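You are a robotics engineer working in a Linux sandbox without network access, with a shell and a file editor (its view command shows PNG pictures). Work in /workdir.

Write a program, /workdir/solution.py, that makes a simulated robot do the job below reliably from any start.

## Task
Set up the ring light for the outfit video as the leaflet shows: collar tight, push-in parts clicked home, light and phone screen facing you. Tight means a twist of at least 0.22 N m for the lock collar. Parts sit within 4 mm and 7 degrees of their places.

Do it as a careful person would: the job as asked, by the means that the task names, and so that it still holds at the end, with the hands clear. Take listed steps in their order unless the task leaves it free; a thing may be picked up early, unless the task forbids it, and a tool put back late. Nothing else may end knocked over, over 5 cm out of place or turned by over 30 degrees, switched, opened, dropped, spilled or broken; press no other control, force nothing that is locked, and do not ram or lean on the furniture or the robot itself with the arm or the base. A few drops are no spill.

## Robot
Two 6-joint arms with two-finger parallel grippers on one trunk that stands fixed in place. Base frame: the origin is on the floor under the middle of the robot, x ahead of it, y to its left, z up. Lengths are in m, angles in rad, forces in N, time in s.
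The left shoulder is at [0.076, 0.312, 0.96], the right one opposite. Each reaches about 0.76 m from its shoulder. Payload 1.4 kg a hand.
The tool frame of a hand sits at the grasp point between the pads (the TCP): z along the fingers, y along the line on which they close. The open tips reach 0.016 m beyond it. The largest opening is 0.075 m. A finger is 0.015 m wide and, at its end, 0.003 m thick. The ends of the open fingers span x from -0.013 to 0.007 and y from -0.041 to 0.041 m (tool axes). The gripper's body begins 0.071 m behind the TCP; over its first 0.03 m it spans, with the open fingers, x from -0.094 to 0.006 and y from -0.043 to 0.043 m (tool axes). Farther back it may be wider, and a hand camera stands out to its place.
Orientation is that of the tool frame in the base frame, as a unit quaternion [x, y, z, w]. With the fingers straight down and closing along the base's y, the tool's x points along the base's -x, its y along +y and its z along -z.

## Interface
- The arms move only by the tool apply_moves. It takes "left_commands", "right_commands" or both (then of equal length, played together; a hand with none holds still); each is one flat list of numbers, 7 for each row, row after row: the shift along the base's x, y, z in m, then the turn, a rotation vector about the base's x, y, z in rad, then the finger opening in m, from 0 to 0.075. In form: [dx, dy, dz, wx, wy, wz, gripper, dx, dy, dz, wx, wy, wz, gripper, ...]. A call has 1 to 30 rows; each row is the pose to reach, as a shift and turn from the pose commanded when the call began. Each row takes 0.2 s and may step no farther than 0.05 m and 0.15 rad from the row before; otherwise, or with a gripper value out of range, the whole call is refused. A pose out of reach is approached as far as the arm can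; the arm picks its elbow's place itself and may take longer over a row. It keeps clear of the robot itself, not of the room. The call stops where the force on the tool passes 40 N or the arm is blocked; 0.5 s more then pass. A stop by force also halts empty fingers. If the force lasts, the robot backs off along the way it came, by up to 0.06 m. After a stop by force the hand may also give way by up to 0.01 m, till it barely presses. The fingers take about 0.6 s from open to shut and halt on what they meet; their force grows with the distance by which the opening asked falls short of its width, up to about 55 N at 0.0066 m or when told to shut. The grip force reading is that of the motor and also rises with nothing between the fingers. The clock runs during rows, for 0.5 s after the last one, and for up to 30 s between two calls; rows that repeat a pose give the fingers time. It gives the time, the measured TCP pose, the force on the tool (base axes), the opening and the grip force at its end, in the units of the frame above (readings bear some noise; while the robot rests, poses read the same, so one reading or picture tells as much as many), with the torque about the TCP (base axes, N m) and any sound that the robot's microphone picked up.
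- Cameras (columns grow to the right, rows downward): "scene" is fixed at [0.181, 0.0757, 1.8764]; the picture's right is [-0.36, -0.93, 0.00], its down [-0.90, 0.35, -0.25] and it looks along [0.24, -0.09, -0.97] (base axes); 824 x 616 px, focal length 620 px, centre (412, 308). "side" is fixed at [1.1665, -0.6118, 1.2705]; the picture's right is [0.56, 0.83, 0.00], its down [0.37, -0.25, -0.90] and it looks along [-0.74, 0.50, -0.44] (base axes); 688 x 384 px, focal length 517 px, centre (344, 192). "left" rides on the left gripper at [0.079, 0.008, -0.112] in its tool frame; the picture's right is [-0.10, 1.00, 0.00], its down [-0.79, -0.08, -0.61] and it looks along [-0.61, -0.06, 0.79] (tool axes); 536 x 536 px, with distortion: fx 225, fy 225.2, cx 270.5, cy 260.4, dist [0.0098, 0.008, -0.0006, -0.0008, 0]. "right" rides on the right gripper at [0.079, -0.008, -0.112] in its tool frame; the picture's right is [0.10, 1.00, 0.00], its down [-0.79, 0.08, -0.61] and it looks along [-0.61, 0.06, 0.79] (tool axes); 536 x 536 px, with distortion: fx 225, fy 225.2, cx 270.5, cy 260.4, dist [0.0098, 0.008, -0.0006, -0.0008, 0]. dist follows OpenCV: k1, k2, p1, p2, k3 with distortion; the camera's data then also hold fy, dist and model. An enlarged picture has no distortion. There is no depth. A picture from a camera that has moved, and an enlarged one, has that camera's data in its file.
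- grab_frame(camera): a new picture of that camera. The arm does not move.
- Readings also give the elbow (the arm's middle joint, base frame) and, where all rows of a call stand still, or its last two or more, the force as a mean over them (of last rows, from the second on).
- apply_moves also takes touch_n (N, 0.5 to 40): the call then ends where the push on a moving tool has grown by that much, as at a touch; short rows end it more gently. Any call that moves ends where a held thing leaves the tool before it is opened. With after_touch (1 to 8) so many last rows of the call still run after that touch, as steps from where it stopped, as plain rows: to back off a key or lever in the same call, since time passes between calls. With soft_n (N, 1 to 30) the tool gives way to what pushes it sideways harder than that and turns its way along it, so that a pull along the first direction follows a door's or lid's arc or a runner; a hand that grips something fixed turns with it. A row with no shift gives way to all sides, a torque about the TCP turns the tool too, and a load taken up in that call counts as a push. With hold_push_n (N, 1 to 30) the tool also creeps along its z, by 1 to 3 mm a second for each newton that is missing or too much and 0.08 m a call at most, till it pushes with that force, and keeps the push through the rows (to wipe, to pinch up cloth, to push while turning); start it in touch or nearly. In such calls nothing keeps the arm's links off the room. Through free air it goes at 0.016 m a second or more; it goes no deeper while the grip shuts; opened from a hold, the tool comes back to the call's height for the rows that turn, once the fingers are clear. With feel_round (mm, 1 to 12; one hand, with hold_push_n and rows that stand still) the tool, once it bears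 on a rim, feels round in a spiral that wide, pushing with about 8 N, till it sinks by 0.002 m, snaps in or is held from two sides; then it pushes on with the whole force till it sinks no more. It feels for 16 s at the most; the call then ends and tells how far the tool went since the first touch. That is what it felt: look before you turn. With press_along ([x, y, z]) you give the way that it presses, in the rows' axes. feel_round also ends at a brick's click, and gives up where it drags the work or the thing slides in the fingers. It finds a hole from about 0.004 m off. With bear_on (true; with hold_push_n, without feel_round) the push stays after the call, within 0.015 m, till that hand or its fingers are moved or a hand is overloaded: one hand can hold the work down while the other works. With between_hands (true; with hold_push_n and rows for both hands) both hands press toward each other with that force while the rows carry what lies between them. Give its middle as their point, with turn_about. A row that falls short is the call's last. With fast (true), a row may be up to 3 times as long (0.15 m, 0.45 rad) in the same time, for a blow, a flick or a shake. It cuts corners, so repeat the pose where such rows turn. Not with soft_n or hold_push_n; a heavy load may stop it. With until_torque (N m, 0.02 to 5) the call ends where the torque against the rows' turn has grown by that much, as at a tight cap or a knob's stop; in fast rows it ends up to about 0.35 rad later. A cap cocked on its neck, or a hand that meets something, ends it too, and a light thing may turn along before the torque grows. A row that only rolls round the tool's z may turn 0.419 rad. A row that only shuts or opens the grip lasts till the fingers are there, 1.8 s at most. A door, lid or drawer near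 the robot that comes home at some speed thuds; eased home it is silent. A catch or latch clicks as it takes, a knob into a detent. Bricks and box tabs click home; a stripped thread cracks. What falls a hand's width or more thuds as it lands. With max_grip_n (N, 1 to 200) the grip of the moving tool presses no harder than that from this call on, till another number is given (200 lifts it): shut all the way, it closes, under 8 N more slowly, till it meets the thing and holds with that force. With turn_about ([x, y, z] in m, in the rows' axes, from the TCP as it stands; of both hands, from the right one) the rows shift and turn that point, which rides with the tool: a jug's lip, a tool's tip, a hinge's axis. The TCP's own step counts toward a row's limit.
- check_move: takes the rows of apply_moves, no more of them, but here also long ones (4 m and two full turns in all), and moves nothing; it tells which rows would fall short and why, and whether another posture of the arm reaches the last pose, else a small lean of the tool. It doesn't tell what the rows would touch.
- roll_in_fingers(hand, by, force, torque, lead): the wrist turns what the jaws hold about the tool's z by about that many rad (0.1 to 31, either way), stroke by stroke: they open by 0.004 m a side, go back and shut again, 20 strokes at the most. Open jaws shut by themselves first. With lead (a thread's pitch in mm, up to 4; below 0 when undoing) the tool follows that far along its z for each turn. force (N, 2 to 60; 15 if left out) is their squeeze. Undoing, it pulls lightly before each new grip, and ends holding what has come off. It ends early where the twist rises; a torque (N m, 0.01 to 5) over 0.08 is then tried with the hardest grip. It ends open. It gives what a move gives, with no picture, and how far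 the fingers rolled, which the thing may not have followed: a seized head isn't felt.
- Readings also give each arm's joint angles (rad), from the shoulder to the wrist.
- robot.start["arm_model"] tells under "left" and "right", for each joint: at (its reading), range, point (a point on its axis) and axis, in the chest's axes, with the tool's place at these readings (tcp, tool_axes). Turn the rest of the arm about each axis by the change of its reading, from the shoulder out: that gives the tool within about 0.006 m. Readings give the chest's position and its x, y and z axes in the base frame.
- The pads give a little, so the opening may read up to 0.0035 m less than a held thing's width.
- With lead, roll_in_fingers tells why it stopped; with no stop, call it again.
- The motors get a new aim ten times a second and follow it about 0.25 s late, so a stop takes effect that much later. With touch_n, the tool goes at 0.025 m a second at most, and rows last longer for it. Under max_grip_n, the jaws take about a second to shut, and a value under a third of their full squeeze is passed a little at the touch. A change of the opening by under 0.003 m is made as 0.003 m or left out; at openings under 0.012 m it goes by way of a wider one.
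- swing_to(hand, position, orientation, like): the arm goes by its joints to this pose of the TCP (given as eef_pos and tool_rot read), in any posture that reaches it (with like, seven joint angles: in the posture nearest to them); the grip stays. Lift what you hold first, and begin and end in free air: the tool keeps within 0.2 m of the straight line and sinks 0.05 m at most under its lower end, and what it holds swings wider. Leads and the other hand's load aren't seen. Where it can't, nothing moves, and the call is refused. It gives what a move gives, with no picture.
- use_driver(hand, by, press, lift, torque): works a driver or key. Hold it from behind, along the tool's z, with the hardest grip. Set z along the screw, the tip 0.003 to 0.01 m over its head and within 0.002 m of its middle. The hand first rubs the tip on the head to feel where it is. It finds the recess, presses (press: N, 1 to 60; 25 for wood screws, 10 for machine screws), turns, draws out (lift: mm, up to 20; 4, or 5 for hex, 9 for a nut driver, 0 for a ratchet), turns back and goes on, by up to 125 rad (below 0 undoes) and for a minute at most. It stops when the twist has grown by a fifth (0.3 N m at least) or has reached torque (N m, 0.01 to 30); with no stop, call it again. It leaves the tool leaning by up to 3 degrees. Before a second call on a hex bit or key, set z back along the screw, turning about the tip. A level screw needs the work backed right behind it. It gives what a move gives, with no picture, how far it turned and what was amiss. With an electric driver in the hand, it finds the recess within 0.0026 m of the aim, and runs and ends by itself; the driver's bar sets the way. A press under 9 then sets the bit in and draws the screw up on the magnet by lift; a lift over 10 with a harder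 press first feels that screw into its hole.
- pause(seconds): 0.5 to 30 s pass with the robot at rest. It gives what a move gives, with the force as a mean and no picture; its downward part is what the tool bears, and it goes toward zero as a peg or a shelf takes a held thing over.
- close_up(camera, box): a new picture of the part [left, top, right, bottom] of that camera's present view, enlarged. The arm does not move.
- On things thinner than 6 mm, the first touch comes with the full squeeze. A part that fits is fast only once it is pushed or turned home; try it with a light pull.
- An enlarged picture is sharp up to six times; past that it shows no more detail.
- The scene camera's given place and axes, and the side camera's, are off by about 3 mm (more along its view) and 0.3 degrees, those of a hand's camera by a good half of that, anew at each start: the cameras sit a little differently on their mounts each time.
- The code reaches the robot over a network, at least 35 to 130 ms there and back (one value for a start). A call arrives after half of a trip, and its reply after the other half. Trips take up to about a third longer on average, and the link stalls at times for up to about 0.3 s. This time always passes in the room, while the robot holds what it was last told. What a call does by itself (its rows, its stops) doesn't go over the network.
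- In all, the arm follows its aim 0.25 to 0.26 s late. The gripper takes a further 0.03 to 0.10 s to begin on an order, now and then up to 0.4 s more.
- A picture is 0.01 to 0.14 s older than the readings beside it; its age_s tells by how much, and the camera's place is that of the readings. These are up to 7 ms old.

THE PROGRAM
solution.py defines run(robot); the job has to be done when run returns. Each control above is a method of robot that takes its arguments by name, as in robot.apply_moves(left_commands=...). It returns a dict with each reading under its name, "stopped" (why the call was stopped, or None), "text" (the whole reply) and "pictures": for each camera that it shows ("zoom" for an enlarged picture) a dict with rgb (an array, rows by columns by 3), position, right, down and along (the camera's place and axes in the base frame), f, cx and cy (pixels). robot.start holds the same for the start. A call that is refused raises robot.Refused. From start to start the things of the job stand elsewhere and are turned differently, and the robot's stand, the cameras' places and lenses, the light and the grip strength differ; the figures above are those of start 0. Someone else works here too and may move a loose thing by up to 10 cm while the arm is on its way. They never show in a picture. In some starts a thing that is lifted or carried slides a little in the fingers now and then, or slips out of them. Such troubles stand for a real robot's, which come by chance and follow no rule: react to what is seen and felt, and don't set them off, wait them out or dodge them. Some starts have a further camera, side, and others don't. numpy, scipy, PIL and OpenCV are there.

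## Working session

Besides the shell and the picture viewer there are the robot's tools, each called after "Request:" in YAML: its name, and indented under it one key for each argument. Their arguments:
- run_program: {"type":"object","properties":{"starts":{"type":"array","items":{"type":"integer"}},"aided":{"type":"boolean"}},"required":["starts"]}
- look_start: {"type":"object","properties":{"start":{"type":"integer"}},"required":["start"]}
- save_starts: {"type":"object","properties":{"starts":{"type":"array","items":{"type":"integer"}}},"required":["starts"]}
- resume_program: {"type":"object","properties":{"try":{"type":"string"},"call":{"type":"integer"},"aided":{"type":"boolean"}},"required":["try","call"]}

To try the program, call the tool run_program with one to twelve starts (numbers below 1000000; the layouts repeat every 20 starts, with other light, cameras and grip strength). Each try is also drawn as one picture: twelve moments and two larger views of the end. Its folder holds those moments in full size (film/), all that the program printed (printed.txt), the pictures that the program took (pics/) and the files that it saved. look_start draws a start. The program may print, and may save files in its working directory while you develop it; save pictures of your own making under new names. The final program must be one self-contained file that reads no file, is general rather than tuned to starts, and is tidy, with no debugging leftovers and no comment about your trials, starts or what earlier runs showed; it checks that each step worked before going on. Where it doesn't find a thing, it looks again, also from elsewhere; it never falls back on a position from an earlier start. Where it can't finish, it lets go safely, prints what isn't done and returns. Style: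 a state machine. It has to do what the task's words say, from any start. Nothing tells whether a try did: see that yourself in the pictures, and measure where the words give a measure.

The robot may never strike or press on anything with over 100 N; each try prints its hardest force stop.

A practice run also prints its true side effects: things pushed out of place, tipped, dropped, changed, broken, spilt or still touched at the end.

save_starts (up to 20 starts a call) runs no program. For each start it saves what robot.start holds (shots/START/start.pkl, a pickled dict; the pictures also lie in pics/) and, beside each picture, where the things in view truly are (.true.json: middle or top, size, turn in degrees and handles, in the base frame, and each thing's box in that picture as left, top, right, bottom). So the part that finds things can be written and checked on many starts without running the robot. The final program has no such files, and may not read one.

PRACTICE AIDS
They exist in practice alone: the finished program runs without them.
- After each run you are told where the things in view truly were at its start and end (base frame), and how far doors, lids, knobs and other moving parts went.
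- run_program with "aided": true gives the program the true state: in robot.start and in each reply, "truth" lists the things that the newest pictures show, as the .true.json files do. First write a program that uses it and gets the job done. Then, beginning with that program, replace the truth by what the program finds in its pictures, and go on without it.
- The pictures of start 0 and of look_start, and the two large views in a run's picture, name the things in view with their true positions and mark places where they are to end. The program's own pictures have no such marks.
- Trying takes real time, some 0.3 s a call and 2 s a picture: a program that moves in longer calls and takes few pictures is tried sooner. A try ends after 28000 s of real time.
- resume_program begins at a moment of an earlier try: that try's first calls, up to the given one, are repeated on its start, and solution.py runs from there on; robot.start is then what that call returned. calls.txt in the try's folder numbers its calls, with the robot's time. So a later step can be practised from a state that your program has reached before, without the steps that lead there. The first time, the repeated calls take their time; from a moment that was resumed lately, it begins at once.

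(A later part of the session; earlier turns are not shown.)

```bash
cd /workdir/src; cat e_scene.py g_find.py
```

```text
# ---------------------------------------------------------------------------------------------------------------------
# The work place: looking at it, and keeping clear of it

SHARPEST_ZOOM = 6
FINEST_SCALE = 4.
GOOD_FIT = .42
SURE_FIT = .68
STARTLING = 30.
EDGE_ON = .2
OUT_OF_REACH = 'out of reach'


class World:
    def __init__(self, robot):
        self.robot, self.state = robot, Filter()
        self.left, self.right = self.arms = Arm(self, 'left'), Arm(self, 'right')
        picture = robot.start['pictures']['scene']
        self.scene = Frame(self.state, None, camera_pose(picture), [.003, .003, .005] + [.005] * 3)
        self.scene.name, self.scene.picture = 'scene', picture
        self.things = []
        self.board, self.leaflet = self.add('board', BOARD), self.add('leaflet', LEAFLET)
        self.board.local = shift((TABLE_HEIGHT + BOARD_HEIGHT) * UP)
        self.fixtures = [STAND.cloud + robot.start['chest position']]
        self.random = np.random.default_rng(0)
        self.clicked, self.snags = False, []

    def add(self, name, kind):
        self.things.append(Thing(self.state, name, kind))
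        return self.things[-1]

    def other(self, arm):
        return self.right if arm is self.left else self.left

    def move(self, **order):
        return self.note(self.robot.apply_moves(**order))

    def note(self, reply):
        for arm in self.arms:
            arm.read(reply)
        self.clicked |= 'snap' in str(reply.get('heard'))
        return reply['stopped'] or (OUT_OF_REACH if OUT_OF_REACH in reply['text'] else None)

    def picture(self, camera, points, margin=.01):
        """An enlarged picture that takes in these points, or None if they lie outside the camera's view."""
        whole = camera.picture
        size = np.array(whole['rgb'].shape[1::-1])
        local = apply(inv(camera.pose()), points)
        depth = local[:, 2].clip(.03)
        pixels = local[:, :2] / depth[:, None] * whole['f'] + [whole['cx'], whole['cy']]
        rim = margin * whole['f'] / depth.mean()
        low, high = (pixels.min(0) - rim).clip(0, size), (pixels.max(0) + rim).clip(0, size)
        if (high - low).min() < 2 * rim:
            return None
        zoom = max(1, min(SHARPEST_ZOOM, FINEST_SCALE / MM * depth.mean() / whole['f'], *(size / (high - low))))
        corner = ((low + high - size / zoom) / 2).clip(0, size - size / zoom)
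        return self.enlarge(camera, np.r_[corner, corner + size / zoom].round().astype(int).tolist())

    def enlarge(self, camera, area):
        picture = self.robot.close_up(camera=camera.name, box=area)['pictures']['zoom']
        if camera.parent:
            camera.parent.read_camera(picture)
        return View(picture, camera)

    def screens(self, camera, thing, placed=True):
        """What may hide the thing from the camera; all that there is, if the thing's place isn't known."""
        eye = camera.pose()[:3, 3]
        way = thing.middle() - eye
        found = [(hand_hulls(arm.width, False), arm.pose()) for arm in self.arms if arm.camera is camera]
        found += [piece for arm in self.arms if arm.camera is not camera for piece in arm.body(arm.links(), arm.width)]
        for other in self.things:
            if other.known and other is not thing:
                toward = other.middle() - eye
                spans = np.arcsin(np.minimum([other.shape.radius / norm(toward), thing.shape.radius / norm(way)], 1))
                if (unit(toward) @ unit(way) > np.cos(spans.sum()) or spans.max() > 1.5) if placed else not other.rides_on(thing):
                    found.append((other.shape, other.pose()))
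        return found

    def fit(self, view, thing):
        """The thing's fit in the view, sought farther afield if it is not well found where it should be."""
        view.T = view.camera.pose()
        cov, screens = self.state.spread(thing, view.camera, thing.middle()), self.screens(view.camera, thing)
        angle = min(1., .03 / thing.shape.radius)
        near = fit_shape(view, thing.shape, thing.pose(), 2 * cov + spread_matrix(.7, angle), screens)
        if not near or near.merit > SURE_FIT:
            return near
        far = fit_shape(view, thing.shape, thing.pose(), 3 * cov + spread_matrix(4, 5 * angle), screens)
        return far if far and far.merit > near.merit + .08 else near

    def sight(self, view, thing):
        """Fit the thing in the view and learn from it. Returns the fit, or None if it is not there."""
        fit = self.fit(view, thing)
        if not fit or fit.merit < GOOD_FIT:
            return None
        way = fit.about - view.T[:3, 3]
        blur = np.r_[way * (.1 + .3 / fit.outline.scale) * MM / (2 * thing.shape.radius), ORIGIN]
        discount = np.linalg.inv(np.eye(6) + fit.weight @ np.outer(blur, blur))
        if thing.kind.thin and abs(unit(way) @ thing.pose()[:3, 1]) < EDGE_ON:
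            discount *= .01
        fit.weight, fit.pull = discount @ fit.weight, discount @ fit.pull
        move = untwist(fit.T @ inv(thing.pose()), fit.about)
        cov = self.state.spread(thing, view.camera, fit.about)
        if move @ np.linalg.solve(np.eye(6) + fit.weight @ cov, fit.weight @ move) > STARTLING:
            thing.allow(move, fit.about)
        self.state.learn(thing, view.camera, fit.T, fit.about, fit.weight, fit.pull)
        return fit

    def corners(self, thing):
        return apply(thing.pose(), thing.shape.hulls.corners)

    def doubt(self, thing, other, at=None):
        """The largest standard deviation of a point's place against another frame."""
        cov = self.state.spread(thing, other, thing.middle() if at is None else at)
        return np.sqrt(np.linalg.eigvalsh(cov[:3, :3])[-1])

    def look(self, camera, *things, focus=None):
        """One picture of the things (or of the focus points); returns those that were seen."""
        points = np.concatenate([self.corners(thing) for thing in things]) if focus is None else focus
        view = self.picture(camera, points, .006 + 2 * max(self.doubt(thing, camera) for thing in things))
        return [thing for thing in things if view and self.sight(view, thing)]

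    def misses(self, thing, mm):
        """Whether the scene camera has a clear view of the thing's place and doesn't find it within about so far."""
        thing.loosen([mm, mm, 0], [0, 0, 0] if thing.parent else [0, 0, np.degrees(thing.shape.sway(mm)).min()])
        view = self.picture(self.scene, self.corners(thing), .015)
        outline = view and Outline(view, thing.shape, thing.pose(), self.screens(self.scene, thing))
        return bool(view) and outline.count > max(2 * FEW_POINTS, .6 * outline.unscreened) and not self.sight(view, thing)

    def floor(self, points, margin=.003):
        """Height of the board or table under the points."""
        T = self.board.pose()
        local = apply(inv(T), points)
        on_board = (abs(local[..., :2]) < BOARD.shape.high[:2] + margin).all(-1)
        return points[..., 2] - local[..., 2] - BOARD_HEIGHT * ~on_board

    def obstacles(self, arm=None, without=()):
        """Points on all that the arm has to keep clear of."""
        clouds = [apply(thing.pose(), thing.shape.cloud) for thing in self.things
                  if thing.known and thing not in without and not (arm and thing.carrier() is arm)]
        if arm:
            other = self.other(arm)
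            clouds += [apply(T, hulls.cloud) for hulls, T in other.body(other.links(), OPEN)]
        return np.concatenate(clouds + self.fixtures).astype('f4')

    def floor_gap(self, pieces):
        corners = np.concatenate([apply(T, hulls.corners) for hulls, T in pieces])
        return (corners[:, 2] - self.floor(corners)).min()

    def gap(self, pieces, cloud, enough=.02):
        """Clearance of convex pieces from the cloud and from the floor."""
        return min(self.floor_gap(pieces), *(hulls.gap(T, cloud, enough) for hulls, T in pieces))

    def arm_gap(self, arm, q, cloud, opening=None, enough=.02):
        links = arm.true_links(q)
        pieces = arm.body(links, max(arm.opening, arm.width) if opening is None else opening)
        pieces += [(thing.shape.hulls, links[-1] @ inv(arm.pose()) @ thing.pose())
                   for thing in self.things if thing.carrier() is arm]
        return self.gap(pieces, cloud, enough)

    def snag_costs(self, tools):
        """The cost of tool poses that are much like those at which a step has gone wrong."""
        return sum(5 * np.exp(((tools[..., :3, :3] * T[:3, :3]).sum((-1, -2)) - 3) / .15) * (norm(tools[..., :3, 3] - T[:3, 3]) < .1)
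                   for T in self.snags)

    def route(self, arm, goal, opening):
        """A way through joint space that keeps clear of everything."""
        if goal[2] < .3 or (np.minimum(goal - LOWEST, HIGHEST - goal) < 0).any():
            raise Setback(f'the {arm.side} arm cannot reach there')
        cloud, start = self.obstacles(arm), arm.q
        ends = [self.arm_gap(arm, q, cloud, opening) for q in (start, goal)]

        def span(a, b):
            return abs(a - b) @ [.5, .5, .4, .25, .17, .12]

        def dense(vias):
            stops = [start, *vias, goal]
            legs = [np.linspace(a, b, int(span(a, b) / .03) + 2)[1:] for a, b in zip(stops, stops[1:])]
            return np.concatenate([[start], *legs])

        def clear(path):
            tips = arm.tool(path)[:, :3, 3]
            needed = np.minimum(ends[0] + .2 * norm(tips - tips[0]), ends[1] + .2 * norm(tips - tips[-1])).clip(None, .022)
            return all(self.arm_gap(arm, path[k], cloud, opening) > needed[k] - .004 for k in self.random.permutation(len(path)))

        def escapes(q):
            lifts = arm.solve(raised(arm.true_links(q)[-1], np.array([.05, .1, .16])))
            tucked = [q + share * (arm.home - q) * [0, 1, 1, 1, 0, 0] for share in (.3, .6, 1)]
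            leaned = [q + [0, -angle, angle / 2, 0, 0, 0] for angle in (.3, .6)]
            return [[via] for via in [*lifts, *tucked, *leaned] if np.isfinite(strain(via))] + [[]]

        ways = [a + b for a in escapes(start) for b in escapes(goal)]
        ways.sort(key=lambda vias: len(dense(vias)))
        strays = (start + goal + arm.home) / 3 + self.random.normal(size=(150, 6)) * .45
        ways += [[*self.pick(escapes(start)), via, *self.pick(escapes(goal))] for via in strays[np.isfinite(strain(strays))]]
        for vias in ways:
            path = dense(vias)
            if clear(path):
                return path
        raise Setback(f'the {arm.side} arm finds no clear way')

    def pick(self, choices):
        return choices[self.random.integers(len(choices))]

    def travel(self, arm, goal, opening=None, pace=.036):
        """Move an arm to joint readings through free air."""
        widest = max(arm.opening, arm.width, opening or 0)
        stopped = arm.follow(arm.paced(self.route(arm, goal, widest), pace), opening)
        if stopped:
            raise Setback(f'the {arm.side} arm was stopped: {stopped}')

    def stow(self):
        """Choose for each arm a resting posture that hides little of the table from the scene camera, and go there."""
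        table = np.stack(np.meshgrid(np.arange(.27, .6, .03), np.arange(-.7, .6, .03), TABLE_HEIGHT), -1).reshape(-1, 3)
        for arm in self.arms:
            def hidden(q):
                pieces = arm.body(arm.true_links(q), OPEN)
                return np.any([hulls.hides(T, self.scene.pose()[:3, 3], table) for hulls, T in pieces], 0).sum()

            postures = [arm.home + [swing * arm.sign, -lean, lean, 0, 0, 0] for swing, lean in ((0, 0), (.2, .1), (.4, .2), (.6, .3))]
            arm.home = min(postures, key=hidden)
            self.park(arm)

    def park(self, arm):
        if not arm.parked():
            self.travel(arm, arm.home)

    def visit(self, point, distance, liking=None):
        """Bring the camera of the nearer arm, or else of the other, to where it sees the point. Returns that arm."""
        for arm in sorted(self.arms, key=lambda arm: norm(arm.shoulder - point)):
            self.park(self.other(arm))
            q = self.vantage(arm, point, distance, liking)
            if q is not None:
                self.travel(arm, q)
                return arm
        return None

    def vantage(self, arm, point, distance, liking=None):
        """Joint readings from which the arm's camera has a clear view of the point."""
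        bearing, dip, lean, far = (grid.ravel() for grid in np.meshgrid(
            np.radians(np.arange(-180, 180, 15)), np.radians([20, 32, 45, 58, 70]), [.1, .35], distance * np.array([1, 1.3, 1.7])))
        ways = np.c_[np.cos(bearing) * np.cos(dip), np.sin(bearing) * np.cos(dip), -np.sin(dip)]
        tools = shift(point - ways * far[:, None]) @ turn(2, bearing) @ turn(1, PI / 2 + dip + lean) @ shift(-arm.mount[:3, 3])
        q = arm.solve(tools)
        costs = .3 * strain(q) + 2 * (far / distance - 1) + .1 * abs(q - arm.q).sum(1) + (liking(ways, q) if liking else 0)
        cloud, other = self.obstacles(arm), self.other(arm)
        screens = [(thing.shape, thing.pose()) for thing in self.things if thing.known] + other.body(other.links(), other.width)
        for k in np.argsort(costs)[:np.isfinite(costs).sum()]:
            eye, near = point - ways[k] * far[k], [point - ways[k] * .035]
            if self.arm_gap(arm, q[k], cloud, enough=.04) > .035 and not any(s.hides(T, eye, np.array(near))[0] for s, T in screens):
                return q[k]
        return None
# ---------------------------------------------------------------------------------------------------------------------
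# Finding things: colour tells where to look, the fit of the model's edges tells what is there and how it lies

CELL = .003
CHART = np.stack(np.meshgrid(np.arange(.1, 1., CELL), np.arange(-.9, .8, CELL), TABLE_HEIGHT + .018), -1)[:, :, 0]
USUAL_FELT = np.array([.02, -.05, 0])
SEARCH_SPOTS = ((.3, 0, 0), (.22, .18, 0), (.46, 0, 0), (.25, -.14, 0), (0, -.05, 0), (-.28, -.1, 0), (-.25, .1, 0))
GLARE = 265
SURE_FIND = 1.
FAIR_FIND = .8

# Tones against the felt's (log of red over green, of blue over green, of brightness): mean and spread
PALETTE = {'felt': ((0, 0, 0), (.03, .04, .2)), 'wood': ((.1, -.13, .15), (.04, .06, .3)),
           'white': ((-.06, .08, .45), (.05, .06, .25)), 'black': ((-.07, .12, -.4), (.05, .07, .2)),
           'grey': ((-.09, .14, -.05), (.05, .06, .35)), 'copper': ((.18, -.03, .1), (.07, .07, .5)),
           'yellow': ((.11, -.65, -.1), (.08, .22, .4)), 'blue': ((-.32, .44, 0), (.14, .18, .4)),
           'red': ((.68, .08, -.3), (.22, .1, .4)), 'pink': ((.46, .23, 0), (.15, .1, .4))}


def tones(rgb):
    red, green, blue = np.moveaxis(np.log(rgb), -1, 0)
    return np.stack([red - green, blue - green, (red + green + blue) / 3], -1)


def likeness(tone, colour, slack=ORIGIN):
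    mean, spread = PALETTE[colour]
    return np.exp(-.5 * (((tone - mean) / np.add(spread, slack)) ** 2).sum(-1))


def grown(mask, distance):
    return cv2.distanceTransform((~mask).astype('u1'), cv2.DIST_L2, 5) <= distance / CELL


def contrast(field, inner, outer):
    """At each cell, the field's mean over the inner mask less its mean over the outer one."""
    return cv2.filter2D(field.astype('f4'), -1, (inner / inner.sum() - outer / outer.sum()).astype('f4'), borderType=cv2.BORDER_CONSTANT)


def lying_turns(kind, ups, step):
    """The rotations of a part that lies with one of these directions upward."""
    turns = []
    for up in ups:
        yaws = np.arange(0, 2 * PI / (kind.turns if abs(up[2]) == 1 else 1) - .01, step)
        if kind.turns != 2 or (up[0], up[1]) >= (0, 0):
            turns += list(turn(2, yaws[:1] if kind.round and abs(up[2]) == 1 else yaws) @ upright(up))
    return np.array(turns)


def leaning_ups(kind):
    """Directions that may be upward in a part that leans on something."""
    ups = [(1, 0, z) for z in (-2, -.5, .5, 2)] if kind.round else itertools.product((-1, 0, 1), repeat=3)
    return [unit(np.array(up)) for up in ups if np.count_nonzero(up) > 1]


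class Chart:
    """The table top as a camera's whole picture shows it, drawn from above."""

    def __init__(self, world, camera):
        self.world, self.view = world, world.enlarge(camera, [0, 0, *camera.picture['rgb'].shape[1::-1]])
        pixels = self.view.project(CHART)[0]
        self.inside = ((pixels > 0) & (pixels < self.view.size)).all(-1)
        self.tones = tones(self.view.sample(pixels))

    def board_poses(self):
        """Where a patch of felt of the board's size has wood round it, the likeliest first."""
        warmth = self.tones[..., 0] - self.tones[..., 1]
        warmth = (warmth - np.median(warmth[self.inside & (abs(CHART[..., 0] - .55) < .2)])).clip(-.15, .15) * self.inside
        cells, offers = np.stack(np.meshgrid(*[np.arange(-170, 171) * CELL] * 2, 0), -1)[:, :, 0], []
        for yaw in np.radians(np.arange(-110, -69, 2)):
            beyond = (abs(cells @ turn(2, yaw)[:3, :2]) - BOARD.shape.high[:2]).max(-1)
            score = contrast(warmth, abs(beyond - .018) < .012, abs(beyond + .022) < .012)
            spot = CHART[np.unravel_index(score.argmax(), score.shape)]
            offers.append((score.max(), shift([*spot[:2], TABLE_HEIGHT + BOARD_HEIGHT]) @ turn(2, yaw)))
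        return [T for _, T in sorted(offers, key=lambda offer: -offer[0])]

    def share(self, colour):
        """For each cell, how surely it has this colour and not the floor's."""
        felt = self.inside & (abs(apply(inv(self.world.board.pose()), CHART)[..., :2]) < BOARD.shape.high[:2] - .02).all(-1)
        tone = self.tones - np.median(self.tones[felt if felt.any() else self.inside], 0)
        own = likeness(tone, colour)
        return self.inside * own / (own + likeness(tone, 'felt') + likeness(tone, 'wood') + .05)

    @cached_property
    def table(self):
        """The cells that lie within the outline of the wooden top."""
        local = apply(inv(self.world.board.pose()), CHART)[..., :2]
        wood = (cv2.blur(self.share('wood'), (3, 3)) > .35) & (abs(local - [0, .06]) < [.75, .31]).all(-1)
        cells = np.argwhere(wood | (abs(local) < BOARD.shape.high[:2]).all(-1))[:, ::-1].astype('i4')
        return cv2.fillConvexPoly(np.zeros(wood.shape, 'u1'), cv2.convexHull(cells), 1)

    def spots(self, thing, count=4):
        """Where the thing's colour fills its footprint and no more, away from what is known."""
        shape, share = thing.shape, self.share(thing.shape.lofts[0].colour)
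        cells = np.nonzero(share * self.table > .05)
        below = CHART[cells] + .012 * unit(CHART[cells] - self.view.T[:3, 3])
        for screen, T in self.world.screens(self.view.camera, thing, False):
            share[cells] *= 1 - .75 * screen.hides(T, self.view.T[:3, 3], below)
        half, score = int(shape.radius / CELL) + 8, 0
        for T in lying_turns(thing.kind, thing.kind.rests, np.clip(.012 / shape.radius, PI / 36, PI / 6)):
            if heading(T) >= 0:
                foot = np.zeros((2 * half + 1,) * 2, bool)
                foot[tuple((apply(T, shape.cloud - shape.middle)[:, 1::-1] / CELL + half + .5).astype(int).T)] = True
                foot = ~grown(~grown(foot, .006), .006)
                score = np.maximum(score, contrast(share, foot, grown(foot, .018) & ~grown(foot, .006)))
        score *= self.table * (abs(apply(inv(self.world.board.pose()), CHART)[..., 0]) < BOARD.shape.high[0] + .14)
        least = max(.12, .55 * score.max())
        for _ in range(count):
            spot = CHART[np.unravel_index(score.argmax(), score.shape)]
            if score.max() > least:
                log('    spot', thing.name, (spot * 1e3).round(), '%.2f' % score.max())
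                yield spot
            score[norm(CHART - spot) < min(shape.radius, .04)] = 0

    def clutter(self):
        """Points on the heap of red cloth that lies beside the board."""
        cloth = cv2.blur(self.share('red') * self.table, (9, 9)) > .3
        cloth &= grown(~grown(~cloth, .04), .075)
        depth = cv2.distanceTransform(grown(cloth, .012).astype('u1'), cv2.DIST_L2, 5)[::4, ::4] * CELL
        return CHART[::4, ::4][depth > 0] + np.outer(np.minimum(2 * depth[depth > 0], .09), UP)


def agreement(view, shape, T, screens):
    """How well the picture's colours bear out the shape at T."""
    corners = view.project(apply(T, shape.hulls.corners))[0].clip(0, view.size)
    pixels = np.stack(np.meshgrid(*np.linspace(corners.min(0), corners.max(0), 70).T), -1).reshape(-1, 2)
    eye, rays = view.T[:3, 3], view.rays(pixels)
    first, lofts = shape.cast(apply(inv(T), eye), apply(inv(T), eye + rays))
    hit = np.flatnonzero(lofts >= 0)
    for screen, place in screens:
        hit = hit[~screen.hides(place, eye, eye + rays[hit] * first[hit, None])]
    rgb, colours = view.sample(pixels[None])[0, hit], np.array([loft.colour for loft in shape.lofts])[lofts[hit]]
    marks = [np.maximum(likeness(tones(rgb) - USUAL_FELT, colour, [.05, .06, np.inf]), .7 * (rgb.max(1) > GLARE))[colours == colour]
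             for colour in set(colours)]
    return sum(np.sqrt(len(mark)) * mark.mean() for mark in marks) / (1 + sum(np.sqrt(len(mark)) for mark in marks))


def best_guise(view, kind, fits, screens):
    """The fit that explains most edges and colours, among these and the foremost turned end for end, with its mark."""
    shape, fits = kind.shape, list(filter(None, fits))
    if not fits:
        return 0, None
    length = np.median([fit.outline.count * fit.outline.step for fit in fits])

    def evidence(fit):
        return (fit.merit - .35) * fit.outline.count * fit.outline.step / length + .05 * fit.T[2, 2] ** 3

    fits = sorted(fits, key=evidence)[-4:]
    for fit, axis in itertools.product(fits[-1:], range(1 if kind.round else 3)):
        T = fit.T @ twist(np.r_[ORIGIN, PI * np.eye(3)[axis]], shape.middle)
        fits.append(refine(view, shape, T, T, shape.spread(3, T), screens, max(2, 2 * fit.outline.scale)))
    marks = [(.6 * agreement(view, shape, fit.T, screens), fit) for fit in filter(None, fits)]
    log('      guises', *['%.2f/%.2f/%.2f/%.0f' % (mark, fit.merit, evidence(fit), np.degrees(np.arccos(fit.T[2, 2]))) for mark, fit in marks])
    colour, fit = max(marks, key=lambda mark: mark[0] + evidence(mark[1]))
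    return colour + fit.merit - .6 * max(0, .8 - fit.outline.count / fit.outline.unscreened), fit


def recognise(world, view, thing, spot, ups):
    """The best fit of a part that lies about a spot with one of these directions upward, and its mark."""
    shape, starts, eye = thing.shape, [], view.T[:3, 3]
    screens = world.screens(view.camera, thing, False)
    turns = lying_turns(thing.kind, ups, np.clip(.012 / shape.radius, PI / 36, PI / 12))
    for T in resting(world, shape, shift(spot) @ turns @ shift(-shape.middle)):
        rise = apply(T, shape.middle)[2] - spot[2]
        T = shift((spot - eye) * rise / (spot - eye)[2] * [1, 1, 0]) @ T
        outline = Outline(view, shape, T, (), 120)
        if outline.count >= FEW_POINTS:
            move, score = outline.slide(14 * outline.scale)
            a, b = view.rays(view.project(apply(T, shape.middle))[0] + [[0, 0], move])
            starts.append((score, shift((b / b[2] - a / a[2]) * (spot[2] + rise - eye[2])) @ T))
    blur = np.clip(.08 * shape.radius * view.f / norm(spot - eye), 3, 12)
    starts = [T for _, T in sorted(starts, key=lambda start: -start[0])[:10]] + [thing.pose()] * thing.known
    fits = [refine(view, shape, T, T, shape.spread(5, T), screens, blur) for T in starts]
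    others = [other.middle() for other in world.things if other.known and other is not thing and other.kind.loose]
    fits = [fit for fit in filter(None, fits) if all(norm(apply(fit.T, shape.middle) - middle) > .015 for middle in others)]
    return best_guise(view, thing.kind, fits, screens)


def find(world, camera, thing, spots):
    """Look closely at each spot. Returns whether the thing was at one of them."""
    best, views = (FAIR_FIND, None), []
    for spot in spots:
        view = world.picture(camera, spot + box(*[(-1, 1)] * 3) * thing.shape.radius / MM)
        if view:
            views.append((recognise(world, view, thing, spot, thing.kind.rests), view, spot))
            best = max(best, views[-1][0], key=lambda mark: mark[0])
        if best[0] > SURE_FIND:
            break
    for _, view, spot in views[:2 * (best[0] <= SURE_FIND and thing.shape.radius < .1)]:
        best = max(best, recognise(world, view, thing, spot, leaning_ups(thing.kind)), key=lambda mark: mark[0])
    thing.known, thing.examined = bool(best[1]), False
    if thing.known:
        thing.put(best[1].T, 5, 0)
        thing.jolt(5)
        thing.known = bool(world.sight(best[1].outline.view, thing))
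        rest = resting(world, thing.shape, thing.pose())
        if abs(rest - thing.pose()).max() < .012:
            thing.tie(world.board, rest, [np.inf, np.inf, 2.5], np.inf)
    return thing.known


def look_at_board(world, camera):
    halves = [apply(world.board.pose(), box(x, (-170, 170), (0,))) for x in ((-445, 0), (0, 445))]
    return any([world.look(camera, world.board, focus=half) for half in halves])


def find_board(world, chart):
    for T in chart.board_poses()[:3]:
        world.board.put(T, [6, 6, .5], [.05, .05, 1])
        if world.sight(chart.view, world.board) and look_at_board(world, chart.view.camera):
            return True
    world.board.known = False
    return False


def find_leaflet(world, chart):
    """The leaflet stands somewhere behind the board."""
    leaflet, fits = world.leaflet, []
    for x in np.arange(-.2, .21, .1):
        leaflet.put(world.board.pose() @ shift([x, .21, -BOARD_HEIGHT]), [15, 35, .5], [.1, .1, 3])
        fits.append(world.fit(chart.view, leaflet))
    fit = max(filter(None, fits), key=lambda fit: fit.quality, default=None)
    leaflet.known = bool(fit) and fit.quality > GOOD_FIT
    if leaflet.known:
        leaflet.put(resting(world, leaflet.shape, fit.T), 5, 1)
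    return leaflet.known


def find_in_holder(world, camera, thing):
    thing.put(world.board.pose() @ shift(np.array(HOLDERS[thing.kind]) * MM), [3, 3, 1], [2, 2, 2])
    thing.known = bool(world.look(camera, thing))
    return thing.known


def find_room(world):
    """Find the board and what stands round it, with a hand's camera if the scene camera doesn't show it."""
    for arm in (None, *world.arms):
        if arm:
            world.visit(arm.shoulder * [0, .5, 0] + [.5, 0, TABLE_HEIGHT], .4, lambda ways, _: 4 * ways[:, 2])
        chart = Chart(world, arm.camera if arm else world.scene)
        if find_board(world, chart):
            find_leaflet(world, chart)
            world.fixtures[1:] = [chart.clutter()]
            return
    raise Setback('no camera finds the board')


def seek(world, camera, things):
    """Look with one camera for those of the things that aren't known. Returns those that stay missing."""
    missing = [thing for thing in things if not thing.known]
    chart = Chart(world, camera) if missing else None
    if missing and not world.leaflet.known:
        find_leaflet(world, chart)
    return [thing for thing in missing if not (thing.kind in HOLDERS and find_in_holder(world, camera, thing)
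                                               or find(world, camera, thing, chart.spots(thing)))]


def something_moved(world, things):
    """Whether any of the things has gone from its place; its colour in one picture tells which to look at closely."""
    view = world.picture(world.scene, np.concatenate([world.corners(thing) for thing in things]))
    for thing in things:
        if view and agreement(view, thing.shape, thing.pose(), world.screens(world.scene, thing)) < .55 and world.misses(thing, 2):
            thing.known = False
    return not all(thing.known for thing in things)


def examine(world, thing):
    """Make sure from near by how a part lies. The remote is viewed from where its button should be, until that is seen."""
    for _ in range(0 if thing.examined else 2):
        T = thing.pose()

        def liking(ways, _):
            if thing.kind is REMOTE:
                return -4 * np.minimum(ways @ T[:3, 1], .7)
            return 3 * (ways[:, 2] + .75) ** 2 + (thing.kind is WINDSHIELD) * -1.5 * np.minimum(ways @ T[:3, 2], .5)

        arm = world.visit(thing.middle(), .16 + thing.shape.radius / 2, liking)
        if not arm:
            return
        if not find(world, arm.camera, thing, [thing.middle()]):
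            raise Setback(f'the {thing.name} is not where it was')
        front = -thing.pose()[:3, 1]
        thing.examined = thing.kind is not REMOTE or unit(arm.camera.pose()[:3, 3] - thing.middle()) @ front > .25
        if thing.examined or front[2] < -.8:
            return
```

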